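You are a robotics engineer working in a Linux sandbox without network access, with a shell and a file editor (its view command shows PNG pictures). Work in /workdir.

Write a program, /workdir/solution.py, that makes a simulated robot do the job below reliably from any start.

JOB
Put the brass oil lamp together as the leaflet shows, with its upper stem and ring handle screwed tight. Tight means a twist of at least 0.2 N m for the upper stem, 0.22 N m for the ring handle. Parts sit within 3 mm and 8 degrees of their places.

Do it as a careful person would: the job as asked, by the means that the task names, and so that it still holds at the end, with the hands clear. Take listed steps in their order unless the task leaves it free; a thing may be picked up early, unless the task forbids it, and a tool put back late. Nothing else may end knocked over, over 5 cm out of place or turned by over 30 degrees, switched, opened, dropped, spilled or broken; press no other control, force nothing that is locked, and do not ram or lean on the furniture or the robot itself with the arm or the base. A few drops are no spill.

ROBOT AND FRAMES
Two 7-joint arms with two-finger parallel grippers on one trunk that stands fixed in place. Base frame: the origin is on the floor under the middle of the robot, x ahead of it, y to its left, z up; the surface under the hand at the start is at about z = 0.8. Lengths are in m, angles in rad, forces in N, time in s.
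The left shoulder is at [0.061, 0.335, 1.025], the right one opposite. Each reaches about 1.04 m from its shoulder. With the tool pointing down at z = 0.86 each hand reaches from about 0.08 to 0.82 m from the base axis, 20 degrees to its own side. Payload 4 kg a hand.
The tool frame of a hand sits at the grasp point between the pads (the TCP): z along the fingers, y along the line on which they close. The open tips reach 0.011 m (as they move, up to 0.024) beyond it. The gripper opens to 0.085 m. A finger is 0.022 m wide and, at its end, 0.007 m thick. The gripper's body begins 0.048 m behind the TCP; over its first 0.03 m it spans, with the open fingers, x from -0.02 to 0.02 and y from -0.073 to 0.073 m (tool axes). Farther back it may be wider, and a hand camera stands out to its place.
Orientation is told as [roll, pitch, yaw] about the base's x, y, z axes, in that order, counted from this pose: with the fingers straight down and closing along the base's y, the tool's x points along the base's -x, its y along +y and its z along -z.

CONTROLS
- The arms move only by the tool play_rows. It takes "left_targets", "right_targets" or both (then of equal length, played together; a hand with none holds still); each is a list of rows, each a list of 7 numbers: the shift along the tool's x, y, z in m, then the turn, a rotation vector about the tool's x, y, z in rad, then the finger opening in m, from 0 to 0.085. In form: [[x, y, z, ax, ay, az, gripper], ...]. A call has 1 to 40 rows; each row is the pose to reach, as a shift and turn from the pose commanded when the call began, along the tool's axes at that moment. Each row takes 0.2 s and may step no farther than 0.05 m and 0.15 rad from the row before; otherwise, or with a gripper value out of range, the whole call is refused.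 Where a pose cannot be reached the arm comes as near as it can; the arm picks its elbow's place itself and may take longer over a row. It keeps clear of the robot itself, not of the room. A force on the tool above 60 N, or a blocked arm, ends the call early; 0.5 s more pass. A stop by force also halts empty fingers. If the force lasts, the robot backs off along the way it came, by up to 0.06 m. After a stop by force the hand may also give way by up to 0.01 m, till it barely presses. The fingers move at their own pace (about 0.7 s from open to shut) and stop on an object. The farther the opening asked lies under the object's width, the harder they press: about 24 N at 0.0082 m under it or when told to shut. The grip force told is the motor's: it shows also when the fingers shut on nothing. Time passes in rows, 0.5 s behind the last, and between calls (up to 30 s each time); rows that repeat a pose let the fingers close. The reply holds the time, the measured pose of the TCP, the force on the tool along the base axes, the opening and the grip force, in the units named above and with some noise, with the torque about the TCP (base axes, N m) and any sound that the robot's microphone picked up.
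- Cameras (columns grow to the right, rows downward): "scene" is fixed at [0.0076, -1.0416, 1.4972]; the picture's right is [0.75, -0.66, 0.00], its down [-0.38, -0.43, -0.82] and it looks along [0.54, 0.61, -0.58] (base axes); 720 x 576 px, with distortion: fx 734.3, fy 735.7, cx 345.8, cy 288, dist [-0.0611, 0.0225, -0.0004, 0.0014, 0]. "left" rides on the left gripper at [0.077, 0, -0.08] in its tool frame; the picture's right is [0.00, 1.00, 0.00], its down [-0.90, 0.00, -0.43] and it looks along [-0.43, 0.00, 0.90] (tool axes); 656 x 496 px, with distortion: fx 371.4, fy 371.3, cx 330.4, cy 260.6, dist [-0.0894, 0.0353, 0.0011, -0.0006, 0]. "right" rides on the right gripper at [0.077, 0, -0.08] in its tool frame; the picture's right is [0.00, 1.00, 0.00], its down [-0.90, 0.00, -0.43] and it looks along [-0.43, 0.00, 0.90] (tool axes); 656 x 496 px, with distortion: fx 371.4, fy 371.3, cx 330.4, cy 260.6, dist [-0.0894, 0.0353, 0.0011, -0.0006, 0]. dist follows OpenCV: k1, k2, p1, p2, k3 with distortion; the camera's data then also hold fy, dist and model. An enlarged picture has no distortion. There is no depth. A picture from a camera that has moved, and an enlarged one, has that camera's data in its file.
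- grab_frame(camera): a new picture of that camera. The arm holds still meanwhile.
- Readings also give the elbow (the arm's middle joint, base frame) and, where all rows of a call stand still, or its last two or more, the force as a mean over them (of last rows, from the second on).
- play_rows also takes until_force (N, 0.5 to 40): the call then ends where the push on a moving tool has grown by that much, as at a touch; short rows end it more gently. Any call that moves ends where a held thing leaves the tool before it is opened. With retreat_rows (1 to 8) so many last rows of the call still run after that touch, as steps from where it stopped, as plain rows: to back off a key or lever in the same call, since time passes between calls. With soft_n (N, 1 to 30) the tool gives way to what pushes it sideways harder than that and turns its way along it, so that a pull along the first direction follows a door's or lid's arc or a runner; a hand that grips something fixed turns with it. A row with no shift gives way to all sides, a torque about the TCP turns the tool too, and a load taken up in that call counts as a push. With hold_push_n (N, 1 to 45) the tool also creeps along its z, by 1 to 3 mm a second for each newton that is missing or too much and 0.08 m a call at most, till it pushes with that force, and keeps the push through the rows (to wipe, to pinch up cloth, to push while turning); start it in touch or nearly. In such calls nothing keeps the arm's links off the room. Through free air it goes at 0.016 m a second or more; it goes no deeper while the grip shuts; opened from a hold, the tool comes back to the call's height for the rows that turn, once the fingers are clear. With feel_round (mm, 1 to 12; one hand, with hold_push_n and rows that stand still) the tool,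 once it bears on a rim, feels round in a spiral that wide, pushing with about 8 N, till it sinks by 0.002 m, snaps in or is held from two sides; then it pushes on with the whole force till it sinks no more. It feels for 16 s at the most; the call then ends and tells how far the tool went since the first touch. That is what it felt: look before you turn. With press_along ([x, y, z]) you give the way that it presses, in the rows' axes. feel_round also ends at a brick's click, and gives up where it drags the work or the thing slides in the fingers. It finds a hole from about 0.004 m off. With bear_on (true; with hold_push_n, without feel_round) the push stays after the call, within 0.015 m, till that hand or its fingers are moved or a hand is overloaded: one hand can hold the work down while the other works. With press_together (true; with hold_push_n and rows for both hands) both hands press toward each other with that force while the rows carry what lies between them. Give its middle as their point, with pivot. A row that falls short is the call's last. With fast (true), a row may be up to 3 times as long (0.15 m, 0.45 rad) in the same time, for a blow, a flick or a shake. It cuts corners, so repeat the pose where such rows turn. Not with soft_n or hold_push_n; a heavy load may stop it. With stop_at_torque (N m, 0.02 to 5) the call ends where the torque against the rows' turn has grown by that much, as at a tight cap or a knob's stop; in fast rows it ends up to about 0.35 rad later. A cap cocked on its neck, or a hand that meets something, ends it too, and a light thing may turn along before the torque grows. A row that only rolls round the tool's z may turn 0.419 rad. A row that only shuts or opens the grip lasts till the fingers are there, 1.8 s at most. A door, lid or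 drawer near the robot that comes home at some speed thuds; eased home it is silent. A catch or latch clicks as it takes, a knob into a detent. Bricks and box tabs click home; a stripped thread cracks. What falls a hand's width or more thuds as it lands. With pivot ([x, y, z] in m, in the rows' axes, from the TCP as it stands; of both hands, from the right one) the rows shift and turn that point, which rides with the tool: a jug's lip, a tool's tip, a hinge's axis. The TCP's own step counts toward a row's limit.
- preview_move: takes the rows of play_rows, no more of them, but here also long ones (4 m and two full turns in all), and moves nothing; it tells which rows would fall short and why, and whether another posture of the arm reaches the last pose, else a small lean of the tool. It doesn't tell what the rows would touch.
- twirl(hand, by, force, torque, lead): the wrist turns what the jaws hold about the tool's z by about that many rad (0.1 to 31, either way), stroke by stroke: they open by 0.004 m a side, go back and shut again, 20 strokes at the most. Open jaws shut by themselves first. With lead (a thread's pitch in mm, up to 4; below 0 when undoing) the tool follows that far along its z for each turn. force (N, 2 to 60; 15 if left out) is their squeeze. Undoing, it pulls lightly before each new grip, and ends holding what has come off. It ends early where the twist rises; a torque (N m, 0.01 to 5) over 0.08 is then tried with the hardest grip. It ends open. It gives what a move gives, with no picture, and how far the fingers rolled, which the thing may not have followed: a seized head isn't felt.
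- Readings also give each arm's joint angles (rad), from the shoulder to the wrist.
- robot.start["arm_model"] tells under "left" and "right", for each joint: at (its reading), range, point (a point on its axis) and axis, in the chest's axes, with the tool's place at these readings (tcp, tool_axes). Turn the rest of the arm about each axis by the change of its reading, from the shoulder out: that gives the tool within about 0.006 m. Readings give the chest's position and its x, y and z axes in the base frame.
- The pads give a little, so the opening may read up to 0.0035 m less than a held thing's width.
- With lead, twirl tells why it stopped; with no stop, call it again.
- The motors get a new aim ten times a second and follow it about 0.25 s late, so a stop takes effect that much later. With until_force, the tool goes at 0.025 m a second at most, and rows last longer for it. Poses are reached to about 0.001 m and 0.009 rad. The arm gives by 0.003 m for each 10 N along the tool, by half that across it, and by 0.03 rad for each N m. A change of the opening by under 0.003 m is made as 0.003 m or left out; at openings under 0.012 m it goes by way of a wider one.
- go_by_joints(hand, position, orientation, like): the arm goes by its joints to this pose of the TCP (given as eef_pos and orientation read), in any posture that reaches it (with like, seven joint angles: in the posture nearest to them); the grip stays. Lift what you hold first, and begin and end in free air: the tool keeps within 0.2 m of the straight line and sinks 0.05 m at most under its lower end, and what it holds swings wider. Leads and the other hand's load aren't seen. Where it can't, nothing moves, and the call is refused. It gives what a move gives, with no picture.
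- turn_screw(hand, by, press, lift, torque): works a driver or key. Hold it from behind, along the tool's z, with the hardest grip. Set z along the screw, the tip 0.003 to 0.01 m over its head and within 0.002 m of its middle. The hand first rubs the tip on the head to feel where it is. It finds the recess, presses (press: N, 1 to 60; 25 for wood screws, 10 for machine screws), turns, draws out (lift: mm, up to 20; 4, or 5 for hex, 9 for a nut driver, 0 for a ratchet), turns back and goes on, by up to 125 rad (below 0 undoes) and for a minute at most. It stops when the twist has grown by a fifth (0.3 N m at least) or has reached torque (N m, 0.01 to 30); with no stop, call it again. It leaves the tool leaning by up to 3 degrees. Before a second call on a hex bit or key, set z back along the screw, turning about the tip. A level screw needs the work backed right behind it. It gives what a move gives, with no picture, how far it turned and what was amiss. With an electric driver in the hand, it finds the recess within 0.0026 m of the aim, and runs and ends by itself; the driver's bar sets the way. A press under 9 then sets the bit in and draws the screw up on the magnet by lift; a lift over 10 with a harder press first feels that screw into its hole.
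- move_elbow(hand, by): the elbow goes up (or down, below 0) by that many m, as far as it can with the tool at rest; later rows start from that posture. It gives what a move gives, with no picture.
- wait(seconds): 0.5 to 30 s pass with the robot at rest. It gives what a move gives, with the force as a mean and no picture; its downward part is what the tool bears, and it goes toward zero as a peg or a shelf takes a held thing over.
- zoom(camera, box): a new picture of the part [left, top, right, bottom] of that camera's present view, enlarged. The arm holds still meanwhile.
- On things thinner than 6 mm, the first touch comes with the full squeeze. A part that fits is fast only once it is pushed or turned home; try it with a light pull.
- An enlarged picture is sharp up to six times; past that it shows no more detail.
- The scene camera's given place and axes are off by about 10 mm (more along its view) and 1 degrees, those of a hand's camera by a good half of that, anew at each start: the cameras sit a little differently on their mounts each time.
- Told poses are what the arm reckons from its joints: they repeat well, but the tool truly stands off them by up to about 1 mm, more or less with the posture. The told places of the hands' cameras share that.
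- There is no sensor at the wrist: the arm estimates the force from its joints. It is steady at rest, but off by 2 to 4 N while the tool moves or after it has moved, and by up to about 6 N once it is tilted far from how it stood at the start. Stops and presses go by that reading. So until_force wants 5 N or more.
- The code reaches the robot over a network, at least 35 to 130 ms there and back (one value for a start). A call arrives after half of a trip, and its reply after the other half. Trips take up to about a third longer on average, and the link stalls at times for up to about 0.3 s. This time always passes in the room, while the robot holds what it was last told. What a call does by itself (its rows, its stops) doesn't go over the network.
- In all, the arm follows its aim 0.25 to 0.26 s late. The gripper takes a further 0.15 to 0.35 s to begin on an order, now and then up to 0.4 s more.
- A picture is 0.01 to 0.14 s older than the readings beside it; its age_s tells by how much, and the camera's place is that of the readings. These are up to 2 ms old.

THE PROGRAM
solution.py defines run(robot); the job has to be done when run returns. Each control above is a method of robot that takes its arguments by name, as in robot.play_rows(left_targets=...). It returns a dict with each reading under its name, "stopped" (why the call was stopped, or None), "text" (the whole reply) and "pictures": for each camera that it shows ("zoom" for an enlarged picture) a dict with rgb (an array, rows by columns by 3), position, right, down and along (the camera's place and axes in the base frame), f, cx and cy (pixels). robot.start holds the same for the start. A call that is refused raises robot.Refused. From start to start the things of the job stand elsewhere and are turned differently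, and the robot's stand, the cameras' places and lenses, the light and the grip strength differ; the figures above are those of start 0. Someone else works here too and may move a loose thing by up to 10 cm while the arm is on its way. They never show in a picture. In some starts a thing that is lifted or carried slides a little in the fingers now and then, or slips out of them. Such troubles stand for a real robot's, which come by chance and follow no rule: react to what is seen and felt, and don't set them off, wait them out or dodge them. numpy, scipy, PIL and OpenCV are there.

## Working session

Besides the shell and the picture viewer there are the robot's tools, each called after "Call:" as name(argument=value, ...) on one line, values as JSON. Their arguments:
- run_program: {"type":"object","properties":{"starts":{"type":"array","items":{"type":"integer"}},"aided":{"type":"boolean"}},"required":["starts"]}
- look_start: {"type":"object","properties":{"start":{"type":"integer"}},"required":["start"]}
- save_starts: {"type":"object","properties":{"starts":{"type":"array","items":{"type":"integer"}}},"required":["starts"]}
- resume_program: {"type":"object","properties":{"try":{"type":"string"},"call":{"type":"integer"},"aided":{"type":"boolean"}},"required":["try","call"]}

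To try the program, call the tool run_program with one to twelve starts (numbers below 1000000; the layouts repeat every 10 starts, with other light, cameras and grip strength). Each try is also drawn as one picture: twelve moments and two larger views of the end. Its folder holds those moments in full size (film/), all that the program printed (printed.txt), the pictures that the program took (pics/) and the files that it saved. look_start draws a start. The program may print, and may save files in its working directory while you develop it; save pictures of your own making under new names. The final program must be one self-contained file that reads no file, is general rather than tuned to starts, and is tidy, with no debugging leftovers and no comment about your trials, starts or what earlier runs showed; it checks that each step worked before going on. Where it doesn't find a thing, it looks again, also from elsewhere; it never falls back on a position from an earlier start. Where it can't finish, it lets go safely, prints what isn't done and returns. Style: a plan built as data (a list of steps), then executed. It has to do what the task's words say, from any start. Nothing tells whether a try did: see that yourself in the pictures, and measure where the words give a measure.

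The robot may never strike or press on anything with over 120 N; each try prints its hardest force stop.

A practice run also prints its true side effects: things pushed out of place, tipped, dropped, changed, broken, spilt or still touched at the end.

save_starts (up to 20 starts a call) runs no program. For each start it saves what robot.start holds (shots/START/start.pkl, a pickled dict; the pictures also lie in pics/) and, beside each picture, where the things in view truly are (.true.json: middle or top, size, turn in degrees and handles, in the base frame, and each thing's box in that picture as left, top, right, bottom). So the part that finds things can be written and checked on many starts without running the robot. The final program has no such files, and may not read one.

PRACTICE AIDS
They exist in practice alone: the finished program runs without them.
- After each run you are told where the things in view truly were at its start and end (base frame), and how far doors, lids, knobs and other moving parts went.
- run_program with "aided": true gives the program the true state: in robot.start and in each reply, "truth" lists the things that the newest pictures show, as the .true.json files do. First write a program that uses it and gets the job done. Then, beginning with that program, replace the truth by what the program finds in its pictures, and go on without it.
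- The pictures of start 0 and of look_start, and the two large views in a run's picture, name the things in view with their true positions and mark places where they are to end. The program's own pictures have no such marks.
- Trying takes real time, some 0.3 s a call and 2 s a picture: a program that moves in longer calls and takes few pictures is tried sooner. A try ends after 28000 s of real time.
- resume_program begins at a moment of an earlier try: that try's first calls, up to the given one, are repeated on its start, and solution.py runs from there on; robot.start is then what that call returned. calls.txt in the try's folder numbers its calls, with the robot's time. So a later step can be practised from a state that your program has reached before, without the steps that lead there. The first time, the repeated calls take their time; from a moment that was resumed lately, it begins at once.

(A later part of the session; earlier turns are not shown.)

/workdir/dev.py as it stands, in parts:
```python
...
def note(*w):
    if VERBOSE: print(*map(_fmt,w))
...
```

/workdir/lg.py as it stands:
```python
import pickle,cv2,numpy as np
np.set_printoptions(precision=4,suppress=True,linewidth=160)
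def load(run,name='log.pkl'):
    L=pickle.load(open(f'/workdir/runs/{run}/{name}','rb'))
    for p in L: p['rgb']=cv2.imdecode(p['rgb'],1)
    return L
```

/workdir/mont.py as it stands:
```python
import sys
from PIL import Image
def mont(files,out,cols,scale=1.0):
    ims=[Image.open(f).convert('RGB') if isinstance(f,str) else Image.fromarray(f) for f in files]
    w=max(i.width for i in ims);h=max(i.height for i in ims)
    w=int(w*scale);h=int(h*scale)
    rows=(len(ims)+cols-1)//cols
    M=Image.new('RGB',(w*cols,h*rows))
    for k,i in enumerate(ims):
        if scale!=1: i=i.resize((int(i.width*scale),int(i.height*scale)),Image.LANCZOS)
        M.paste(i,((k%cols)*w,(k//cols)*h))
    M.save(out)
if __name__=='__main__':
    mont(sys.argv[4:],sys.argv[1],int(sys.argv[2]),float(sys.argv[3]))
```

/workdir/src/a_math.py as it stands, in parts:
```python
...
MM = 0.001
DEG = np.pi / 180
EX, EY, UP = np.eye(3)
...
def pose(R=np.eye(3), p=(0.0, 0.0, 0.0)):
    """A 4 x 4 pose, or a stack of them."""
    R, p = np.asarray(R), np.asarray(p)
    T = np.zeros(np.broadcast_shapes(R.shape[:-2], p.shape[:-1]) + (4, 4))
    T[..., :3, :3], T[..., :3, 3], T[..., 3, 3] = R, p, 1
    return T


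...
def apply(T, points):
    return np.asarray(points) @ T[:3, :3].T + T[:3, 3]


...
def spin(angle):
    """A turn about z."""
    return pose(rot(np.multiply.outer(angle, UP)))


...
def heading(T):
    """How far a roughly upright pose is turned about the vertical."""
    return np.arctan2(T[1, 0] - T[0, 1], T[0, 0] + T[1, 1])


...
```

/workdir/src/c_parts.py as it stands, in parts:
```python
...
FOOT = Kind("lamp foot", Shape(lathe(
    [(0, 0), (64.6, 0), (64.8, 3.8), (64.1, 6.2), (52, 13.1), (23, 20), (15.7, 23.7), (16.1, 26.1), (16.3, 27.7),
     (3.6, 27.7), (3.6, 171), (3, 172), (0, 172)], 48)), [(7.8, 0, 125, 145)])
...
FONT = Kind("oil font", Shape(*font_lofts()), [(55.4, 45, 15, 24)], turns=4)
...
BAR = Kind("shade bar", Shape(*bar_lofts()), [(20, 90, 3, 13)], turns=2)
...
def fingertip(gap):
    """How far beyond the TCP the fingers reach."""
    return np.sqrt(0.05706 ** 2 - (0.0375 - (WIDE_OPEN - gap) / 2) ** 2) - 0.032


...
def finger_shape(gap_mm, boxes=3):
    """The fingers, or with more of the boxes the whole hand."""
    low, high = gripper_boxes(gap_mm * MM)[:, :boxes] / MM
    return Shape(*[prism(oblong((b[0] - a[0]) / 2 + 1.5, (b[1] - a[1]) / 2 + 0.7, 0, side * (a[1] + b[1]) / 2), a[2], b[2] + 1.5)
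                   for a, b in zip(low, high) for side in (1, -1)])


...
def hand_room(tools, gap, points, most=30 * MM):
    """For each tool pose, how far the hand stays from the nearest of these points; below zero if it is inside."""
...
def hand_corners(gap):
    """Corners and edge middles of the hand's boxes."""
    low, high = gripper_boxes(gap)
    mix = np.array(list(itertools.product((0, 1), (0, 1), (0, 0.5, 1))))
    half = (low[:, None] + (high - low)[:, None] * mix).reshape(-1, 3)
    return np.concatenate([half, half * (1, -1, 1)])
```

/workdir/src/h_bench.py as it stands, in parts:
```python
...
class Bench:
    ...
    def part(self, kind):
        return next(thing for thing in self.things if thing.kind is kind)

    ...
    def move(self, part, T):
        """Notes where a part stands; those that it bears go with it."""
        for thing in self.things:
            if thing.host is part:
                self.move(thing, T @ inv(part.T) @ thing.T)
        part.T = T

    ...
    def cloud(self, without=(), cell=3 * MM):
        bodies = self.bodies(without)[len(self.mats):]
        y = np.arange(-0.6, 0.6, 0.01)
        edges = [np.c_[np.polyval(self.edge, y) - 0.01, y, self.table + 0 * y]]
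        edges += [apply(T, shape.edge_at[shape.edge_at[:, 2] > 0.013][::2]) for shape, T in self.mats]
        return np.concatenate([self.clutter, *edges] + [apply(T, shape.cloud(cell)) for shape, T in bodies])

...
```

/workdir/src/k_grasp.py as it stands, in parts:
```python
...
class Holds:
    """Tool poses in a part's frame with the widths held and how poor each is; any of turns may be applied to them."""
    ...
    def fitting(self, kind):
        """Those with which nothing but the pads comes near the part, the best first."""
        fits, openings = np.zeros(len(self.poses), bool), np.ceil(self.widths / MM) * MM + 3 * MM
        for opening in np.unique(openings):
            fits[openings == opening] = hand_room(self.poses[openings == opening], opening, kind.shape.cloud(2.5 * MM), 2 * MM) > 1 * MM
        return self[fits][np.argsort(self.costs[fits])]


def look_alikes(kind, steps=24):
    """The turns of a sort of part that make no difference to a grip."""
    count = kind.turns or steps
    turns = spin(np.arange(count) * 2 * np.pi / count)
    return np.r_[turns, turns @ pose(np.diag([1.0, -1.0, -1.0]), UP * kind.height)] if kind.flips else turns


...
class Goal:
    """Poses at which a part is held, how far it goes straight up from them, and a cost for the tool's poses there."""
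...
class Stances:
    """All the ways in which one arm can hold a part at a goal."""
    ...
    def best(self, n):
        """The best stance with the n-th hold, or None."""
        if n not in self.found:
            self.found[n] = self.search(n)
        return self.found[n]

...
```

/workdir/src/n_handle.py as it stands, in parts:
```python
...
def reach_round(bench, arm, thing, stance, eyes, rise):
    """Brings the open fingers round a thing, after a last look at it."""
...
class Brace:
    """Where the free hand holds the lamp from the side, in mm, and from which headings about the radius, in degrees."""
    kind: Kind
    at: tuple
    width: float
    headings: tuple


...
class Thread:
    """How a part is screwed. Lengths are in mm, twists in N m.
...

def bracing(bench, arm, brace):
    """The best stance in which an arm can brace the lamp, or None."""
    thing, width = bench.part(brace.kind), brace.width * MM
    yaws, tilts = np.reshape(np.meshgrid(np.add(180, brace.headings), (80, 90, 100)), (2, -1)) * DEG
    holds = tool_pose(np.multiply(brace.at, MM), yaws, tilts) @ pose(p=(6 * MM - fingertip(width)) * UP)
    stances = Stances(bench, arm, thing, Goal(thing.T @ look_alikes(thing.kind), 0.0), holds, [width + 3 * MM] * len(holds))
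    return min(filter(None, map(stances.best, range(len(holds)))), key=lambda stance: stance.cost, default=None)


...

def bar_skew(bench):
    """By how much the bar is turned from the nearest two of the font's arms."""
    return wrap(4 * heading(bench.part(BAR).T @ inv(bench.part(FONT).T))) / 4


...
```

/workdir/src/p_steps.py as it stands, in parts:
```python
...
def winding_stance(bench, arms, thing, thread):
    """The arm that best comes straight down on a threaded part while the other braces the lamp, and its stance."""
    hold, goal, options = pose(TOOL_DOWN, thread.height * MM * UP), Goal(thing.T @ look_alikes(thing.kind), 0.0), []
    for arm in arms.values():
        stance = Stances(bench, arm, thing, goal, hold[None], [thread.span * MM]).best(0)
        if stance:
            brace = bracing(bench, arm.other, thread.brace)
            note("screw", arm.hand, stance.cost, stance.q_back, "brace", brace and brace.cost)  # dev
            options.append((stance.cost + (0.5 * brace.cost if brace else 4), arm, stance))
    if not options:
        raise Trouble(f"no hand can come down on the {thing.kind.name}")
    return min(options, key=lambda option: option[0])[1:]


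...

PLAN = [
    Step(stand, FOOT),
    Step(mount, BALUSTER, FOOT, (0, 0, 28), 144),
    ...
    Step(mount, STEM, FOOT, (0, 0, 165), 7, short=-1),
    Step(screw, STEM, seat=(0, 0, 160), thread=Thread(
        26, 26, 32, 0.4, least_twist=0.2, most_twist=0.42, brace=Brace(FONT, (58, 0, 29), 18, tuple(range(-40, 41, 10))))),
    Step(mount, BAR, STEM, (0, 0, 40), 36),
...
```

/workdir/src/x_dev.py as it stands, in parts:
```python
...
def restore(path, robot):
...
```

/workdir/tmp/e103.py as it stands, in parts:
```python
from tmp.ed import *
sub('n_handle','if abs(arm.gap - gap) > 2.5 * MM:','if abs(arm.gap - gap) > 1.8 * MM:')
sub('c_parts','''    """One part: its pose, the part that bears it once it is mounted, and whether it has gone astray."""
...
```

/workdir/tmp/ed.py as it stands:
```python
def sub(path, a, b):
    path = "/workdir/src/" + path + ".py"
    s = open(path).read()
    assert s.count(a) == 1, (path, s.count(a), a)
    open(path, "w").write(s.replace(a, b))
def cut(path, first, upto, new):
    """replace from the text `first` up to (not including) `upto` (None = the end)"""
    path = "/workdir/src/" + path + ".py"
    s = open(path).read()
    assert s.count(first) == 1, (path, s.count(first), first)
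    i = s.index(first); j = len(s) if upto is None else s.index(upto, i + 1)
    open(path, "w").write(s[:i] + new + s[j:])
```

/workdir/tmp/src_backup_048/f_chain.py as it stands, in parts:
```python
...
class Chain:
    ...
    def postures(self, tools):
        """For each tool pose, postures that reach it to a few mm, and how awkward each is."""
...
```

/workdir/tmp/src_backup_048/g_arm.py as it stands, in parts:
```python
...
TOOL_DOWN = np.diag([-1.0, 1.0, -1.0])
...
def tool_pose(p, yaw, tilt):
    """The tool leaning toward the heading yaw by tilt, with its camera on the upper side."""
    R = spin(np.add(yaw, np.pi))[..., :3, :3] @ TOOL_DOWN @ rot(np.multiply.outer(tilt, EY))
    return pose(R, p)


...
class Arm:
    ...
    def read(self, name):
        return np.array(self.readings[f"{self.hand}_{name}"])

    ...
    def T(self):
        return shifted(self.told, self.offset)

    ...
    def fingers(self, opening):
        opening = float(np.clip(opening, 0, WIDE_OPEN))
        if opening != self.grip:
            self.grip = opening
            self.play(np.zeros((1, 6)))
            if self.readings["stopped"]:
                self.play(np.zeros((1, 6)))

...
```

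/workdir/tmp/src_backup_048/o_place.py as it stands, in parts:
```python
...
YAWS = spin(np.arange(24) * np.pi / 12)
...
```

```bash
cd /workdir && cat src/h_bench.py src/l_moves.py src/x_dev.py; cat dev.py | head -60; ls runs | tail -12
```

```text
# ---------------------------------------------------------------- what stands on the table, and ways round it

MAT_THICKNESS = 14 * MM
SHADE_BLOCK = Shape(prism(oblong(8, 13.5), 0, 13))
FIELD_ORIGIN, FIELD_SIZE = np.array([0.36, -0.64]), np.array([0.70, 1.28])


class Bench:
    """The table with its mats, the lamp's parts and everything else that is in the way."""

    def __init__(self):
        self.table, self.edge = 0.8, (0.0, 0.0)
        self.mats, self.blocks, self.things = [], [], []
        self.clutter, self.spot, self.done, self.tried = np.empty((0, 3)), None, {}, []

    def part(self, kind):
        return next(thing for thing in self.things if thing.kind is kind)

    @property
    def loose(self):
        return [thing for thing in self.things if thing not in self.done.values()]

    @property
    def missing(self):
        """The sorts of part whose place is not known, once for each piece."""
        return [kind for kind in KINDS for _ in range(kind.count - sum(thing.kind is kind for thing in self.things))]

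    def add(self, thing):
        """Notes a part, and the block that holds it if it is a standing shade."""
        self.things.append(thing)
        T = pose(spin(heading(thing.T))[:3, :3], (*thing.T[:2, 3], self.table + MAT_THICKNESS))
        known = any(np.linalg.norm((block - T)[:2, 3]) < 0.01 for _, block in self.blocks)
        if thing.kind is SHADE and thing.T[2, 2] > 0.95 and not known:
            self.blocks.append((SHADE_BLOCK, T))

    def move(self, part, T):
        """Notes where a part stands; those that it bears go with it."""
        for thing in self.things:
            if thing.host is part:
                self.move(thing, T @ inv(part.T) @ thing.T)
        part.T = T

    def slide_lamp(self, by):
        foot = self.part(FOOT)
        self.move(foot, shifted(foot.T, by * (1, 1, 0)))

    def drop_lost(self):
        """Strikes off the parts that have gone astray and the steps done with them; gives those parts."""
        lost = [thing for thing in self.things if thing.lost]
        self.things = [thing for thing in self.things if not thing.lost]
        self.done = {step: thing for step, thing in self.done.items() if thing not in lost}
        return lost

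    def ground(self, points, border=3 * MM):
        """The height of the table or mat under these points."""
        unseen = (np.abs(points[..., 1]) > FIELD_SIZE[1] / 2) | (points[..., 0] > FIELD_ORIGIN[0] + FIELD_SIZE[0] - 0.05)
        height = self.table + np.where(points[..., 0] > np.polyval(self.edge, points[..., 1]) - 0.02, 0.33 * unseen, -0.15)
        for shape, T in self.mats:
            over = (np.abs(apply(inv(T), points)[..., :2]) < shape.high[:2] + border).all(-1)
            height[over] = self.table + MAT_THICKNESS
        return height

    def bodies(self, without=()):
        return self.mats + self.blocks + [thing.body for thing in self.things if thing not in without]

    def cloud(self, without=(), cell=3 * MM):
        bodies = self.bodies(without)[len(self.mats):]
        y = np.arange(-0.6, 0.6, 0.01)
        edges = [np.c_[np.polyval(self.edge, y) - 0.01, y, self.table + 0 * y]]
        edges += [apply(T, shape.edge_at[shape.edge_at[:, 2] > 0.013][::2]) for shape, T in self.mats]
        return np.concatenate([self.clutter, *edges] + [apply(T, shape.cloud(cell)) for shape, T in bodies])

    def above_ground(self, tools, points):
        """For each tool pose, how high the lowest of these points of the tool stands."""
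        at = points @ np.swapaxes(tools[:, :3, :3], 1, 2) + tools[:, None, :3, 3]
        return (at[..., 2] - self.ground(at)).min(1)


class Space:
    """The free space round one arm, as the bench stands now."""
    MARGIN = 22 * MM

    def __init__(self, bench, arm):
        self.bench, self.arm = bench, arm
        self.points = np.concatenate([bench.cloud([arm.load], 6 * MM), self.of_arm(arm.other, arm.other.q)])
        self.tree = cKDTree(self.points)
        self.load = apply(arm.hold, arm.load.kind.shape.cloud(8 * MM)) if arm.load else np.empty((0, 3))
        self.gap = max(arm.gap, arm.grip)
        self.headroom = max((kind.height for kind in bench.missing), default=0.0)

    @staticmethod
    def of_arm(arm, q, spare=0.0):
        """Points round an arm and its hand, with room to spare."""
        shell = unit([d for d in itertools.product((-1, 0, 1), repeat=3) if any(d)])
        links = arm.chain.spine(q[None])[0][:, None] + (0.075 + spare) * shell
        hand = apply(arm.chain.forward(q[None])[0][0], hand_corners(WIDE_OPEN))[::3, None] + (0.035 + spare) * shell[::2]
        return thin_out(np.concatenate([links.reshape(-1, 3), hand.reshape(-1, 3)]), 0.015)

    def distance(self, points, most):
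        return np.minimum(self.tree.query(points, distance_upper_bound=most)[0], most).min(-1, initial=most)

    def rooms(self, q):
        """How far hand, load and arm stay from the things and from the ground, in rows with a column for each posture."""
        tools, spine = self.arm.chain.forward(q)[0], self.arm.chain.spine(q)
        load = self.load @ np.swapaxes(tools[:, :3, :3], 1, 2) + tools[:, None, :3, 3]
        return np.array([hand_room(tools, self.gap, self.points), self.distance(load, 0.03),
                         self.bench.above_ground(tools, np.r_[hand_corners(self.gap), self.load]) - self.headroom,
                         self.distance(spine, 0.1) - 0.06, (spine[..., 2] - self.bench.ground(spine)).min(1) - 0.06])

    def room(self, q):
        return self.rooms(q).min(0)

    def raised(self, q):
        """Postures with the tool drawn back or lifted from where it is at q, and drawn in as far as the reach asks."""
        chain = self.arm.chain
        T = chain.forward(q[None])[0][0]
        inward = unit((apply(chain.chest, chain.shoulder) - T[:3, 3]) * (1, 1, 0))
        rises = self.bench.table + np.array([0.12, 0.2, 0.3, 0.4]) - T[2, 3]
        for shift in [-0.06 * T[:3, 2], 0.04 * UP, *np.outer(rises[rises > 0.05], UP)]:
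            for back in (0.0, 0.04, 0.09, 0.16):
                path = chain.follow(q, between(T, shifted(T, shift + back * inward), 0.06))
                if path is not None and np.isfinite(chain.strain(path[-1])):
                    yield path[-1]
                    break

    def scattered(self, start, goal, count=6000):
        """Postures strewn ever wider round the straight way from start to goal, clear of the trunk and over the table."""
        chain, chance = self.arm.chain, np.random.default_rng(len(self.arm.trail))
        q = start + (goal - start) * chance.random((count, 1)) + chance.normal(0, np.linspace(0.3, 0.8, count)[:, None], (count, 7))
        tools, _, joints = chain.forward(q)
        within = (np.abs(tools[:, :3, 3] - (0.6, 0.25 * chain.side, self.bench.table + 0.35)) < (0.28, 0.35, 0.25)).all(1)
        return q[np.isfinite(chain.strain(q)) & within & (joints[:, 5, 0] > 0.25) & (joints[:, 3, 1] * chain.side > 0.2)][:400]

    def route(self, start, goal):
        """Postures from start to goal between which the joints may go evenly, or None."""
        chain = self.arm.chain
        ends = chain.forward(np.array([start, goal]))[0][:, :3, 3]
        rooms = self.rooms(np.array([start, goal]))[:, None]
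        at_ends = np.minimum(rooms, np.maximum(rooms.min(0), 8 * MM)) - 3 * MM
        widening = 0.1 + 0.3 * ramp(at_ends, 0, -20 * MM)

        def advance(a, b):
            """The last posture with room round it on the way from a to b; near the ends less room will do."""
            q = np.linspace(a, b, 3 + int(np.abs(b - a) @ (30, 30, 25, 25, 14, 14, 5)))
            away = np.linalg.norm(chain.forward(q)[0][:, None, :3, 3] - ends, axis=-1)
            needed = np.minimum((at_ends + widening * away).min(2), self.MARGIN)
            for first in range(1, len(q), 12):
                tight = (self.rooms(q[first:first + 12]) < needed[:, first:first + 12]).any(0)
                if tight.any():
                    return q[max(first + tight.argmax() - 2, 0)]
            return b

        def grow(tree, target):
            way = min(tree, key=lambda way: effort(way[-1], target))
            tree.append([*way, advance(way[-1], target)])
            return tree[-1]

        def shortened(way):
            far = next(k for k in range(len(way) - 1, 0, -1) if k == 1 or advance(way[0], way[k]) is way[k])
            return [way[0], *(shortened(way[far:]) if far < len(way) - 1 else way[-1:])]

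        if advance(start, goal) is goal:
            return [start, goal]
        trees = [[[end]] + [[end, q] for q in self.raised(end) if advance(end, q) is q] for end in (start, goal)]
        for out, home in sorted(itertools.product(*trees), key=lambda pair: way_length(pair[0] + pair[1][::-1]))[1:]:
            if advance(out[-1], home[-1]) is home[-1]:
                return out + home[::-1]
        for target in (*self.raised((start + goal) / 2), *self.arm.trail[:-7:-1], *self.scattered(start, goal)):
            for side in (0, 1):
                grown = grow(trees[side], target)
                met = grow(trees[1 - side], grown[-1])
                if met[-1] is grown[-1]:
                    return shortened((grown + met[-2::-1])[::1 - 2 * side])
        return None


def way_length(postures):
    return sum(effort(a, b) + 0.3 for a, b in zip(postures, postures[1:]))


def effort(a, b):
    """A measure of the way between postures."""
    return np.linalg.norm((b - a) * (1, 1, 1, 1, 0.7, 0.7, 0.5), axis=-1)


def go_evenly(arm, goal):
    """Takes the arm towards a posture with all joints moving evenly; tells whether it has kept to that way."""
    start = arm.q
    arm.trail.append(start)
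    pieces = int(np.ceil(np.abs(goal - start) @ (1, 1, 1, 1, 0.6, 0.6, 0.2) / 2.5))
    for q in np.linspace(start, goal, pieces + 1)[1:]:
        hop(arm, q)
        if effort(arm.q, q) > 0.4:
            note("strayed", arm.q - q)  # dev
            return False
    return True


def hop(arm, q):
    """Goes to a posture by rows if they lead there as well, else by the joints."""
    tools = arm.chain.forward(np.linspace(arm.q, q, 3 + int(10 * np.abs(q - arm.q).sum())))[0]
    tools = shifted(tools, arm.T[:3, 3] - tools[0, :3, 3])
    by_rows = arm.chain.follow(arm.q, tools[1::3]) if np.abs(q - arm.q).max() < 0.9 else None
    if by_rows is None or np.abs(by_rows[-1] - q).max() > 0.2:
        with contextlib.suppress(Refusal):
            return arm.swing_to(q)
    arm.rows(spaced(tools))


def spaced(tools, step=0.03, turn=0.11):
    """Poses along a path, as far apart as a row may go."""
    D = inv(tools[:-1]) @ tools[1:]
    length = np.maximum(np.linalg.norm(D[:, :3, 3], axis=1) / step, np.linalg.norm(rotvec(D[:, :3, :3]), axis=1) / turn)
    total = np.r_[0, np.cumsum(length + 1e-6)]
    at = np.linspace(0, total[-1], int(total[-1]) + 2)[1:]
    return pose(Slerp(total, Rotation.from_matrix(tools[:, :3, :3]))(at).as_matrix(),
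                np.stack([np.interp(at, total, tools[:, k, 3]) for k in range(3)], 1))


# ---------------------------------------------------------------- getting about and choosing where to look from

OUTLOOKS = tool_pose((0, 0, 0), *np.reshape(np.meshgrid(np.arange(16) * np.pi / 8,
                                                       np.array([-50, -30, -10, 15, 35, 55, 75]) * DEG), (2, -1)))
CLEAR_OF_FINGERS = unit((0, -0.2, 1))


def find_way(space, q):
    """Takes an arm round everything to a posture's tool pose, by a new way whenever it strays; tells whether there was one."""
    arm, goal = space.arm, space.arm.chain.forward(q[None])[0][0]
    for _ in range(4):
        route = space.route(arm.q, q)
        if route is None:
            break
        if all(go_evenly(arm, node) for node in route[1:]) or len(between(arm.T, goal, 0.015)) == 1:
            return True
    return False


def travel(bench, arm, q):
    """Takes an arm to a posture; one that it fails to get to is shunned from then on."""
    try:
        if not find_way(Space(bench, arm), q):
            raise Trouble("there is no free way for the arm")
    except Trouble as trouble:
        arm.shunned += [] if isinstance(trouble, Slip) else [q]
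        raise


def make_way(bench, arm):
    if effort(arm.q, arm.rest) > 0.25:
        travel(bench, arm, arm.rest)


def posture_for(arm, tool):
    """An easy posture near the present one that reaches a pose, or None."""
    (q,), (costs,) = arm.chain.postures(tool[None])
    best = np.argmin(costs + 0.15 * effort(q, arm.q))
    path = arm.chain.follow(q[best], [tool]) if np.isfinite(costs[best]) else None
    return None if path is None else path[-1]


def vantages(bench, arm, centre, radius, distances, worth, without=(), haste=0.35):
    """Free postures in which an arm's camera sees the ball about centre, the best first.

    worth gives a cost for each direction from there to the camera.
    """
    cameras = OUTLOOKS @ CAMERA
    towards, points = -cameras[:, :3, :3] @ CLEAR_OF_FINGERS, bench.cloud([*without, arm.load], 6 * MM) - centre
    along = points @ towards.T
    in_the_way = (along > radius) & (along < max(distances)) & ((points ** 2).sum(1)[:, None] - along ** 2 < (0.8 * radius) ** 2)
    cost = worth(towards) + 3 * np.minimum(in_the_way.sum(0) * (3 * MM / radius) ** 2, 1)
    tools = np.concatenate([shifted(OUTLOOKS, centre + distance * towards - cameras[:, :3, 3]) for distance in distances])
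    q, strain = arm.chain.postures(tools)
    cost = np.concatenate([cost + 0.3 * n for n in range(len(distances))])
    cost += 12 * np.maximum((centre[1] - tools[:, 1, 3]) * SIDE[arm.hand], 0)
    total = strain + haste * effort(q, arm.q) + cost[:, None]
    space = Space(bench, arm)
    for k in np.argsort(total.min(1))[:min(40, np.isfinite(total.min(1)).sum())]:
        path = arm.chain.follow(q[k, total[k].argmin()], tools[k:k + 1])
        if path is not None and space.room(path)[0] > Space.MARGIN:
            yield path[0]


def look_from(bench, arm, postures):
    """Goes to the first of these postures to which there is a free way; tells whether there was one."""
    space = Space(bench, arm)
    return any(find_way(space, q) for q in itertools.islice(postures, 5))


def choose_rest(bench, arm, spot):
    """Has an arm wait from now on at its own side, where its camera watches the lamp at this spot."""
    wanted = unit((-0.3, SIDE[arm.hand], 0.55))
    places = vantages(bench, arm, spot + 0.18 * UP, 0.03, (0.38, 0.42), lambda towards: 4 * angle_between(towards, wanted),
                      [bench.part(FOOT)], haste=0.0)
    arm.rest = next(places, arm.rest)


# ================================================================ development only
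import pickle, time, os, sys, glob
np.seterr(all='ignore')
np.set_printoptions(precision=2, suppress=True, linewidth=200)
def keep(view, tag, **more):
    d = {k: v for k, v in view.__dict__.items() if k not in ("layers", "brass")}
    d["rgb"] = cv2.imencode(".png", view.rgb)[1]
    with open("views.pkl", "ab") as f:
        pickle.dump((tag, d, dict(more, call=Recorder.count)), f)
    return view
def _fmt(w):
    if isinstance(w, (float, np.floating)): return "%.2f" % w
    if isinstance(w, (list, tuple)): return "(" + " ".join(map(_fmt, w)) + ")"
    return str(w)
def note(*words):
    with open("log.txt", "a") as f:
        print("#", Recorder.count, "cpu%.0f" % time.process_time(), *map(_fmt, words), file=f)
class Recorder:
    count = 0
    def __init__(self, robot):
        self.robot, self.Refused, self.start = robot, robot.Refused, robot.start
    def __getattr__(self, control):
        def call(**a):
            hand = a.get("hand") or a.get("camera") or ("left" if "left_targets" in a else "right")
            rows = a.get(hand + "_targets")
            opts = {k: (np.round(v, 3).tolist() if not isinstance(v, (str, bool)) else v) for k, v in a.items() if "targets" not in k and k not in ("hand", "camera", "like", "orientation")}
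            what = f"{control} {hand[0]} " + (f"n{len(rows)} {np.array(rows[-1]) * (1000, 1000, 1000, 57.3, 57.3, 57.3, 1000)} " if rows else "") + str(opts or "")
            try:
                r = getattr(self.robot, control)(**a)
            except self.robot.Refused as e:
                print("R", what, "REFUSED", e, file=open("log.txt", "a")); raise
            Recorder.count += 1
            with open("log.txt", "a") as f:
                if hand + "_eef_pos" in r:
                    g = lambda n: np.array(r[f"{hand}_{n}"])
                    print(Recorder.count, "t%.0f" % r["time"], what, "->", g("eef_pos") * 1000, "F", g("force").round(1), "M", g("moment"), "gap %.1f/%.0f" % (g("finger_gap") * 1000, g("finger_force")), (r["stopped"] or "").replace("the force on the tool changed by as much as was asked", "TOUCH").replace("; the commanded pose now lies on the row's line, as far along as the tool got", ""), file=f)
                    known = ("time:", "left_", "right_", "chest", "truth", "left joints allow", "right joints allow", "stopped in row")
                    rest = [l for l in r["text"].split("\n") if l.strip() and not l.startswith(known)]
                    if rest: print("    TEXT", " | ".join(rest)[:600], file=f)
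                else:
                    print(Recorder.count, what, file=f)
            return r
        return call
class _P(pickle.Pickler):
    def persistent_id(self, o):
        if isinstance(o, Kind): return ("kind", o.name)
        if isinstance(o, Recorder): return ("robot",)
        if isinstance(o, Step): return ("step", PLAN.index(o))
        if isinstance(o, type) and o.__module__ == Kind.__module__: return ("class", o.__name__)
    def reducer_override(self, o):
        if type(o).__module__ == Kind.__module__ and not isinstance(o, type) and not callable(o):
            return (object.__new__, (type(o),), {k: v for k, v in o.__dict__.items() if k not in ("layers", "brass", "pictures")})
        return NotImplemented
def checkpoint(name, state):
    note("CHECKPOINT", name)
    with open(f"state_{Recorder.count:04d}_{name}.pkl", "wb") as f:
        _P(f).dump(state)
def restore(path, robot):
    class U(pickle.Unpickler):
        def persistent_load(self, p):
            return robot if p[0] == "robot" else PLAN[p[1]] if p[0] == "step" else globals()[p[1]] if p[0] == "class" else next(k for k in KINDS if k.name == p[1])
    Recorder.count = int(os.path.basename(path).split("_")[1])
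    out = U(open(path, "rb")).load()
    out[0].__dict__.setdefault("tried", [])
    for t in out[0].things: t.__dict__.setdefault("wound", 0.0)
    for a in out[1].values(): a.__dict__.setdefault("trail", []), a.__dict__.setdefault("shunned", [])
    return out
def describe(transfer):
    def one(st):
        z = st.tool[:3, 2]
        return 'tilt %.0f az %.0f camz %.2f open %.0f c %.2f' % (np.degrees(np.arccos(np.clip(-z[2], -1, 1))), np.degrees(np.arctan2(z[1], z[0])), st.tool[2, 0], st.opening * 1000, st.cost)
    return transfer and '%s %.2f w%.0f | %s | %s' % (transfer.arm.hand, transfer.cost, transfer.width * 1000, one(transfer.pick), one(transfer.place))
def upgrade(bench, arms):
    """old pickles"""
    bench.done = {}
    for a in arms.values(): a.stance = a.origin = None
    for t in bench.things: t.host, t.lost = None, False
    for step in PLAN:
        c = [t for t in bench.things if t.kind is step.kind and getattr(t, "mounted", False)]
        if c and step.action is mount:
            t = min(c, key=lambda t: np.linalg.norm(t.T[:3, 3] - apply(bench.part(step.host).T, np.array(step.seat) * MM)))
            t.host = bench.part(step.host); bench.done[step] = t
            if t.kind is WICK: t.T = t.host.T @ pose(p=np.array(step.seat) * MM)
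        elif c: bench.done[step] = c[0]
    return bench, arms
def spy(arm):
    """aided runs: the true turns of the lamp's parts"""
    if "truth" in arm.readings or getattr(spy, "on", False):
        arm.other.zoom(arm.T[:3, 3] - 0.05 * UP, 0.12)
        note("TRUE", *["%s %.0f z%.0f" % (t["name"].split()[-1], t["yaw"], t["centre"][2] * 1000) for t in arm.readings["truth"] if t["name"].split()[-1] in ("foot", "font", "stem", "bar", "handle", "lid", "holder")])
"""dev helpers: loads src modules into one namespace"""
import glob,os,sys,pickle,time,json
sys.path.insert(0,'/workdir')
for _f in sorted(glob.glob('/workdir/src/[a-x]_*.py')):
    exec(compile(open(_f).read(),_f,'exec'),globals())
def keep(v,*a,**k): return v
VERBOSE=True
def note(*w):
    if VERBOSE: print(*map(_fmt,w))
from mont import mont
from lg import load
def overlay(v,bodies,others=(),crop=None,up=1,gamma=0.75,flip=False,col=None):
    im=(255*(v.rgb/255.)**gamma).astype(np.uint8)
    if up!=1: im=cv2.resize(im,None,fx=up,fy=up,interpolation=cv2.INTER_CUBIC)
    allp=[]
    for i,(s,T) in enumerate(bodies):
        at,n,l,o=visible_edges(v,s,T,[*others,*[b for j,b in enumerate(bodies) if j!=i],*fingers_in(v)],most=3000)
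        uv=(v.project(at)[0]+.5)*up-.5; allp.append(uv)
        for p,k,nn in zip(uv,o,n):
            t=np.array([nn[1],-nn[0]])*1.5
            cv2.line(im,tuple(((p-t)*16).astype(int).tolist()),tuple(((p+t)*16).astype(int).tolist()),col or ((255,0,255) if k else (0,255,255)),1,cv2.LINE_AA,4)
    if crop is not None and len(np.concatenate(allp)):
        P=np.concatenate(allp);a=np.maximum(P.min(0)-crop,0).astype(int);b=(P.max(0)+crop).astype(int);im=im[a[1]:b[1],a[0]:b[0]]
    return np.ascontiguousarray(im[::-1,::-1] if flip else im)
def views(run,name='views.pkl'):
    out=[];f=open(f'/workdir/runs/{run}/{name}','rb')
    while True:
        try: tag,d,more=pickle.load(f)
        except EOFError: return out
        v=View.__new__(View);v.__dict__.update(d);v.rgb=cv2.imdecode(d['rgb'],1);v._layers=None;v.tag=tag;v.more=more;out.append(v)
KIND={k.name:k for k in KINDS}
def truth(start):
    d={}
    for c in ('scene','left','right'):
        for t in json.load(open(f'/workdir/shots/{start%10}/pics/000_{c}.true.json'))['things']: d[(t['name'],tuple(t['centre']))]=t
    return [t for t in d.values() if t['name'] in KIND]
def truth_thing(t):
    k=KIND[t['name']];R=rot(UP*t['yaw']*DEG)
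    return Thing(k,pose(R,np.array(t['centre'])-R@k.shape.middle))
def state(run,name):
    f=sorted(glob.glob(f'/workdir/runs/{run}/state_*_{name}.pkl'))[0]
    return restore(f,None)
def survey_views(run):
    b,arms=state(run,'survey')[:2]
    for a in arms.values(): a.gain=np.ones(3,np.float32)
    V=[arms[v.hand].correct(v) for v in views(run) if v.tag=='survey']
    for a in arms.values(): balance(a,V[::2],b.table)
    return b,arms,[arms[v.hand].correct(v) for v in V]
SURVEYS=['011_start10','011_start11','011_start12','011_start13','010_start4','010_start5','011_start16','011_start17','012_start18','012_start19']
def start_of(run): return int(run.split('start')[1])
CLOSE=['013_start2%d'%i for i in range(5)]+['014_start2%d'%i for i in range(5,10)]
046_start51
047_start51
048_start60
048_start61
048_start62
048_start63
048_start64
048_start65
048_start66
048_start67
048_start68
048_start69
```

```bash
cd /workdir && cat > tmp/t65.py <<'EOF'
from dev import *
import dev
dev.VERBOSE=False
FAM={'A':[((58,0,8),24.4,0,t,0) for t in (70,80,90,100)],
     'B':[((58,0,8),24.4,0,t,1) for t in (45,60,75,90)],
     'C':[((58,s*11.3,8),10.6,s*90,t,0) for t in (80,90,100) for s in (1,-1)],
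     'D':[((58,s*12.3,8),10.6,s*90,t,1) for t in (45,60,75,90) for s in (1,-1)]}
def hold(at,w,h,t,flip):
    return tool_pose(np.multiply(at,MM),(180+h)*DEG,t*DEG)@spin(np.pi*flip)@pose(p=(6*MM-fingertip(w*MM))*UP)
# clearance to the winding hand's swept solid, in the bar's frame
W=np.array([pose(TOOL_DOWN,(0,0,0.0762))@spin(a) for a in np.arange(0,6.28,0.1)])
for k,f in FAM.items():
    out=[]
    for g in f:
        H=hold(*g); pts=apply(H,finger_shape(round(g[1]+18),None).cloud(0.004))
        out.append((g[2],g[3],round(hand_room(W,0.054,pts).min()*1000), round(hand_room(H[None],(g[1]+6)*MM,BAR.shape.cloud(0.001)).min()*1000,1)))
    print(k,out)
for s in sys.argv[1:]:
    f=glob.glob(f'runs/{s}/state_*_s13.pkl')+glob.glob(f'runs/{s}/state_*_s14.pkl')
    b,arms=restore(sorted(f)[-1],None)
    print(s,b.part(FOOT).T[:2,3].round(2))
    bar,font=b.part(BAR),b.part(FONT)
    for h in range(0,180,15):
        d=h*DEG-heading(bar.T)
        b.move(bar,bar.T@spin(d));b.move(font,font.T@spin(d))
        row=[]
        for a in arms.values():
            for k,f in FAM.items():
                holds=np.array([hold(*g) for g in f])
                st=Stances(b,a,bar,Goal(bar.T@look_alikes(BAR),0.0),holds,[(g[1]+3)*MM for g in f])
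                c=[(st.best(n).cost,f[n][3]) for n in range(len(f)) if st.best(n)]
                row.append('%s%s %s'%(a.hand[0],k,'%.1f/%3d'%min(c) if c else '   -   '))
        print('  %3d'%h,' | '.join(row))
EOF
python3 -m tmp.t65 048_start60 048_start69 048_start65
```

```text
A [(0, 70, 30, np.float64(3.0)), (0, 80, 30, np.float64(3.0)), (0, 90, 30, np.float64(3.0)), (0, 100, 30, np.float64(3.0))]
B [(0, 45, 17, np.float64(3.0)), (0, 60, 30, np.float64(3.0)), (0, 75, 30, np.float64(3.0)), (0, 90, 30, np.float64(3.0))]
C [(90, 80, 23, np.float64(2.3)), (-90, 80, 23, np.float64(2.3)), (90, 90, 30, np.float64(2.6)), (-90, 90, 30, np.float64(2.6)), (90, 100, 30, np.float64(1.6)), (-90, 100, 30, np.float64(1.6))]
D [(90, 45, -7, np.float64(-0.0)), (-90, 45, -7, np.float64(-0.0)), (90, 60, 11, np.float64(1.7)), (-90, 60, 11, np.float64(1.7)), (90, 75, 20, np.float64(3.0)), (-90, 75, 20, np.float64(3.0)), (90, 90, 30, np.float64(3.0)), (-90, 90, 30, np.float64(3.0))]
048_start60 [ 0.55 -0.08]
    0 lA    -    | lB 0.8/ 45 | lC 0.3/ 90 | lD 0.1/ 60 | rA    -    | rB 0.5/ 45 | rC 0.2/ 90 | rD 0.3/ 60
   15 lA    -    | lB 1.9/ 45 | lC 0.3/ 90 | lD 0.2/ 60 | rA    -    | rB 0.7/ 45 | rC    -    | rD 0.3/ 60
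   30 lA    -    | lB    -    | lC 0.3/ 80 | lD 0.2/ 45 | rA    -    | rB 0.9/ 45 | rC 1.5/ 80 | rD 0.4/ 45
   45 lA    -    | lB    -    | lC 0.8/ 80 | lD 0.3/ 45 | rA    -    | rB 0.6/ 45 | rC    -    | rD 1.0/ 45
   60 lA 0.6/ 70 | lB 0.5/ 45 | lC 1.2/ 80 | lD 0.3/ 45 | rA 0.7/ 70 | rB 0.4/ 45 | rC    -    | rD 0.3/ 45
   75 lA 0.3/ 70 | lB 0.2/ 60 | lC 1.4/ 80 | lD 0.3/ 45 | rA 0.2/ 90 | rB 0.3/ 60 | rC 2.4/ 80 | rD 0.4/ 45
   90 lA 0.3/ 90 | lB 0.1/ 60 | lC 1.9/ 80 | lD 0.4/ 45 | rA 0.2/ 80 | rB 0.3/ 60 | rC 2.1/ 80 | rD 0.3/ 45
  105 lA 0.3/ 70 | lB 0.2/ 60 | lC 2.4/ 80 | lD 0.8/ 45 | rA    -    | rB 0.3/ 45 | rC    -    | rD 0.4/ 45
  120 lA 0.6/ 70 | lB 0.2/ 45 | lC    -    | lD 2.3/ 45 | rA 1.2/ 70 | rB 0.7/ 45 | rC    -    | rD 0.6/ 45
  135 lA    -    | lB 0.4/ 45 | lC 1.4/ 80 | lD 0.7/ 45 | rA    -    | rB    -    | rC    -    | rD 0.4/ 45
  150 lA    -    | lB 0.4/ 45 | lC 0.4/ 80 | lD 0.2/ 45 | rA 2.9/ 70 | rB    -    | rC 0.3/100 | rD 0.3/ 45
  165 lA 2.1/ 70 | lB 0.4/ 45 | lC 0.4/ 80 | lD 0.1/ 60 | rA 2.1/ 70 | rB 0.3/ 45 | rC 0.2/ 90 | rD 0.3/ 60
048_start69 [0.56 0.07]
    0 lA    -    | lB 0.4/ 45 | lC 0.4/ 90 | lD 0.1/ 60 | rA 2.4/ 70 | rB 0.6/ 45 | rC 0.3/ 90 | rD 0.2/ 60
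   15 lA 2.2/ 70 | lB 0.3/ 45 | lC 0.3/ 90 | lD 0.1/ 60 | rA 1.9/ 70 | rB 0.3/ 45 | rC 0.4/ 80 | rD 0.2/ 60
   30 lA 2.8/ 70 | lB 2.0/ 60 | lC 0.4/ 80 | lD 0.2/ 45 | rA    -    | rB 0.3/ 45 | rC 0.5/ 80 | rD 0.2/ 45
   45 lA    -    | lB    -    | lC 1.1/100 | lD 0.2/ 45 | rA    -    | rB 0.5/ 45 | rC 1.4/ 80 | rD 0.8/ 45
   60 lA 1.2/ 70 | lB 0.6/ 45 | lC    -    | lD 0.5/ 45 | rA 0.6/ 70 | rB 0.3/ 45 | rC    -    | rD 1.7/ 45
   75 lA 0.4/ 70 | lB 0.2/ 45 | lC    -    | lD 0.4/ 45 | rA 0.3/ 70 | rB 0.2/ 60 | rC 2.3/ 80 | rD 0.6/ 45
   90 lA 0.3/ 70 | lB 0.1/ 60 | lC 1.9/ 80 | lD 0.3/ 45 | rA 0.3/ 70 | rB 0.2/ 60 | rC 1.7/ 80 | rD 0.3/ 45
  105 lA 0.4/ 90 | lB 0.2/ 60 | lC 1.6/ 80 | lD 0.3/ 45 | rA 0.3/ 70 | rB 0.2/ 60 | rC 1.3/ 80 | rD 0.3/ 45
  120 lA 0.7/ 70 | lB 0.2/ 45 | lC    -    | lD 0.3/ 45 | rA 0.6/ 70 | rB 0.5/ 45 | rC 1.2/ 80 | rD 0.3/ 45
  135 lA    -    | lB 0.5/ 45 | lC    -    | lD 1.0/ 45 | rA    -    | rB    -    | rC 0.8/ 80 | rD 0.4/ 45
  150 lA    -    | lB 0.8/ 45 | lC 0.6/ 80 | lD 0.3/ 45 | rA    -    | rB    -    | rC 0.3/ 80 | rD 0.3/ 60
  165 lA    -    | lB 0.7/ 45 | lC 0.4/ 80 | lD 0.1/ 60 | rA 3.4/ 80 | rB 1.6/ 45 | rC 0.2/ 90 | rD 0.2/ 60
048_start65 [0.56 0.1 ]
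    0 lA    -    | lB 0.5/ 45 | lC 0.4/ 80 | lD 0.1/ 60 | rA 2.4/ 70 | rB 0.8/ 45 | rC 0.3/ 90 | rD 0.2/ 60
   15 lA 2.0/ 70 | lB 0.3/ 45 | lC 0.3/ 90 | lD 0.2/ 60 | rA 1.8/ 70 | rB 0.3/ 45 | rC 0.3/ 80 | rD 0.2/ 60
   30 lA 2.3/ 70 | lB 1.4/ 60 | lC 0.4/ 80 | lD 0.2/ 45 | rA 1.2/ 70 | rB 0.3/ 45 | rC 0.3/ 80 | rD 0.2/ 45
   45 lA    -    | lB    -    | lC 1.1/100 | lD 0.3/ 45 | rA    -    | rB 0.4/ 45 | rC 1.5/ 80 | rD 0.9/ 45
   60 lA 1.3/ 70 | lB 0.7/ 45 | lC    -    | lD 0.6/ 45 | rA 0.5/ 70 | rB 0.3/ 45 | rC    -    | rD 2.1/ 45
   75 lA 0.4/ 70 | lB 0.2/ 45 | lC    -    | lD 0.5/ 45 | rA 0.3/ 70 | rB 0.2/ 60 | rC 2.4/ 80 | rD 0.9/ 45
   90 lA 0.4/ 70 | lB 0.1/ 60 | lC 2.1/ 80 | lD 0.3/ 45 | rA 0.3/ 90 | rB 0.2/ 60 | rC 1.6/ 80 | rD 0.3/ 45
  105 lA 0.4/ 90 | lB 0.2/ 60 | lC 1.6/ 80 | lD 0.4/ 45 | rA 0.3/ 70 | rB 0.2/ 60 | rC 1.0/ 80 | rD 0.2/ 45
  120 lA 0.7/ 70 | lB 0.2/ 45 | lC 2.9/ 90 | lD 0.3/ 45 | rA 0.6/ 70 | rB 0.5/ 60 | rC 0.9/ 80 | rD 0.3/ 45
  135 lA    -    | lB 0.5/ 45 | lC    -    | lD 1.4/ 45 | rA    -    | rB    -    | rC 0.7/ 80 | rD 0.4/ 45
  150 lA    -    | lB 0.8/ 45 | lC 0.7/ 80 | lD 0.3/ 45 | rA    -    | rB    -    | rC 0.3/ 80 | rD 0.3/ 45
  165 lA    -    | lB 0.8/ 45 | lC 0.4/ 80 | lD 0.1/ 45 | rA    -    | rB 2.0/ 45 | rC 0.2/ 90 | rD 0.2/ 60
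```

```bash
cd /workdir && cat > tmp/e104.py <<'EOF'
from tmp.ed import *
sub('n_handle','''    """Where the free hand holds the lamp from the side, in mm, and from which headings about the radius, in degrees."""
    kind: Kind
    at: tuple
    width: float
    headings: tuple
''','''    """How the free hand holds the lamp from the side.

    grips: (place in mm, width in mm, heading from which the hand comes in degrees).
    """
    kind: Kind
    grips: list
''')
cut('n_handle','def bracing(','def bar_skew(','''def bracing(bench, arm, brace, winding):
    """The best stance in which an arm can brace the lamp clear of a hand that rolls at the pose winding, or None."""
    thing, rows = bench.part(brace.kind), []
    for (place, width, side), tilt in itertools.product(brace.grips, (-45, -60, -75, 70, 80, 90, 100)):
        tips = tool_pose(np.multiply(place, MM), side * DEG + np.pi * (tilt > 0), tilt * DEG)
        rows.append((tips @ pose(p=(6 * MM - fingertip(width * MM)) * UP), width * MM, abs(abs(tilt) - 90) / 90 + abs(side) / 300))
    holds = Holds(*map(np.array, zip(*rows)), look_alikes(thing.kind)).fitting(thing.kind)
    swept = np.concatenate([apply(winding @ turn, hand_corners(0.055)) for turn in spin(np.arange(72) * 5 * DEG)])
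    holds = holds[hand_room(thing.T @ holds.poses, 0.04, swept) > 8 * MM]
    stances = Stances(bench, arm, thing, Goal(thing.T @ holds.turns, 0.0), holds.poses, holds.widths + 3 * MM)
    found = [replace(stance, cost=stance.cost + cost) for n, cost in enumerate(holds.costs) if (stance := stances.best(n))]
    return min(found, key=lambda stance: stance.cost, default=None)


def hold_still(bench, arm, brace):
    """Has a hand hold a part of the lamp so that it neither rattles nor turns along; tells whether there was a way to."""
    stance = bracing(bench, arm, brace, arm.other.T)
    note("steady", stance and (stance.cost, stance.tool[:3, 2], stance.tool[2, 0], stance.opening))  # dev
    if stance:
        reach_round(bench, arm, bench.part(brace.kind), stance, [arm], 0.2 * MM)
        arm.fingers(0)
        note("braced", arm.gap / MM, arm.read("finger_force"), arm.read("force"))  # dev
    return bool(stance)


''')
sub('p_steps','bracing(bench, arm.other, thread.brace)','bracing(bench, arm.other, thread.brace, stance.tool)')
sub('p_steps','''PLAN = [
''','''BY_A_CUP = Brace(FONT, [((58, 0, 29), 18, side) for side in range(-40, 41, 10)])
BY_A_SLOT = Brace(BAR, [((58, 0, 8), 24.4, 0), ((58, 12, 8), 10.6, 90), ((58, -12, 8), 10.6, -90)])

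PLAN = [
''')
sub('p_steps','''thread=Thread(
        26, 26, 32, 0.4, least_twist=0.2, most_twist=0.42, brace=Brace(FONT, (58, 0, 29), 18, tuple(range(-40, 41, 10))))),''','''thread=Thread(26, 26, 32, 0.4, least_twist=0.2, most_twist=0.42, brace=BY_A_CUP)),''')
sub('p_steps','''thread=Thread(
        6.4, 36, 50, 0.08, least_twist=0.22, most_twist=0.38, brace=Brace(BAR, (58, 0, 8), 24.4, (0,)))),''','''thread=Thread(6.4, 36, 50, 0.08, least_twist=0.22, most_twist=0.38, brace=BY_A_SLOT)),''')
EOF
python3 -m tmp.e104; cat tmp/ed.py
cat > tmp/t65.py <<'EOF'
from dev import *
import dev
dev.VERBOSE=False
for s in sys.argv[1:]:
    f=glob.glob(f'runs/{s}/state_*_s13.pkl')+glob.glob(f'runs/{s}/state_*_s14.pkl')
    b,arms=restore(sorted(f)[-1],None)
    print(s,b.part(FOOT).T[:2,3].round(2))
    bar,font=b.part(BAR),b.part(FONT)
    W=pose(TOOL_DOWN,bar.T[:3,3]+0.0762*UP)
    print(' wind', [round(a.chain.postures((W@YAWS))[1].min(),2) for a in arms.values()])
    rows={a:[] for a in arms}
    for h in range(0,180,10):
        d=h*DEG-heading(bar.T)
        b.move(bar,bar.T@spin(d));b.move(font,font.T@spin(d))
        for a in arms.values():
            st=bracing(b,a,BY_A_SLOT,W)
            rows[a.hand].append('%.1f/%d%s'%(st.cost,np.degrees(np.arccos(-st.tool[2,2]))+.5,'p' if st.opening<0.033 else 'a') if st else '   -   ')
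    for k in rows: print(' ',k[0],' '.join(rows[k]))
EOF
time python3 -m tmp.t65 048_start60 048_start69 048_start65 048_start61 048_start62
```

```text
def sub(path, a, b):
    path = "/workdir/src/" + path + ".py"
    s = open(path).read()
    assert s.count(a) == 1, (path, s.count(a), a)
    open(path, "w").write(s.replace(a, b))
def cut(path, first, upto, new):
    """replace from the text `first` up to (not including) `upto` (None = the end)"""
    path = "/workdir/src/" + path + ".py"
    s = open(path).read()
    assert s.count(first) == 1, (path, s.count(first), first)
    i = s.index(first); j = len(s) if upto is None else s.index(upto, i + 1)
    open(path, "w").write(s[:i] + new + s[j:])
048_start60 [ 0.55 -0.08]
 wind [np.float64(inf), np.float64(0.26)]
  l 0.6/90p 0.6/90p 0.6/90p 0.7/90p 1.0/80p 1.1/60p 0.7/75a 0.4/75a 0.3/75a 0.3/75a 0.3/90a 0.5/90a 0.7/45a 0.9/45a 0.9/45a 0.7/75p 0.6/75p 0.6/75p
  r 0.5/90p 0.7/80p 1.0/60p 1.1/60p 1.3/45a 1.1/45a 0.8/100a 0.3/90a 0.2/90a 0.4/80a 0.6/70a 0.8/60a 1.2/45a 1.5/60p 1.0/100p 0.6/90p 0.4/90p 0.6/90p
048_start69 [0.56 0.07]
 wind [np.float64(0.33), np.float64(inf)]
  l 0.6/75p 0.6/75p 0.6/90p 0.7/90p 1.0/60p 1.3/60p 1.1/45a 0.6/75a 0.4/75a 0.3/75a 0.3/75a 0.5/75a 0.7/45a 0.9/45a 1.1/45a 0.9/75p 0.7/75p 0.6/75p
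  r 0.6/90p 0.6/75p 0.6/75p 0.7/75p 1.0/45a 1.0/45a 0.8/45a 0.5/90a 0.3/90a 0.3/75a 0.5/60a 0.4/75a 0.8/70a 1.2/60p 1.0/80p 0.6/90p 0.5/90p 0.7/90p
048_start65 [0.56 0.1 ]
 wind [np.float64(0.25), np.float64(inf)]
  l 0.6/75p 0.6/75p 0.6/90p 0.7/90p 1.0/60p 1.3/60p 1.2/45a 0.6/75a 0.4/75a 0.3/75a 0.3/75a 0.5/75a 0.7/45a 0.9/45a 1.1/45a 1.0/75p 0.7/75p 0.6/75p
  r 0.6/90p 0.6/90p 0.6/75p 0.7/75p 0.9/45a 0.9/45a 0.8/70a 0.4/90a 0.3/90a 0.3/90a 0.3/75a 0.4/90a 0.7/90a 1.1/60p 0.8/90p 0.6/90p 0.5/90p 0.5/90p
048_start61 [ 0.59 -0.04]
 wind [np.float64(inf), np.float64(0.68)]
  l 0.6/75p 0.6/90p 0.6/90p 0.6/90p 0.8/90p 1.1/60p 1.1/60p 0.5/75a 0.3/75a 0.3/75a 0.3/90a 0.4/90a 0.7/60a 0.8/45a 0.9/45a 0.8/75p 0.6/75p 0.6/75p
  r 0.6/90p 0.6/75p 0.8/75p 1.0/75p 1.1/45a 0.8/45a 0.7/90a 0.4/90a 0.3/90a 0.3/75a 0.5/60a 0.7/70a 1.4/60p 1.2/60p 0.8/90p 0.6/90p 0.6/90p 0.6/90p
048_start62 [ 0.59 -0.04]
 wind [np.float64(inf), np.float64(0.72)]
  l 0.6/75p 0.6/90p 0.6/90p 0.6/90p 0.8/90p 1.1/60p 1.1/60p 0.5/75a 0.3/75a 0.3/75a 0.3/90a 0.4/90a 0.7/90a 0.8/45a 0.9/45a 0.8/75p 0.6/75p 0.6/75p
  r 0.5/90p 0.6/90p 0.8/75p 1.1/45a 1.1/45a 0.9/45a 0.5/90a 0.2/90a 0.2/90a 0.2/90a 0.5/75a 0.8/60a 1.4/60p 1.2/80p 0.7/90p 0.5/90p 0.4/90p 0.5/90p
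real	0m39.966s
user	0m38.887s
sys	0m0.892s
```

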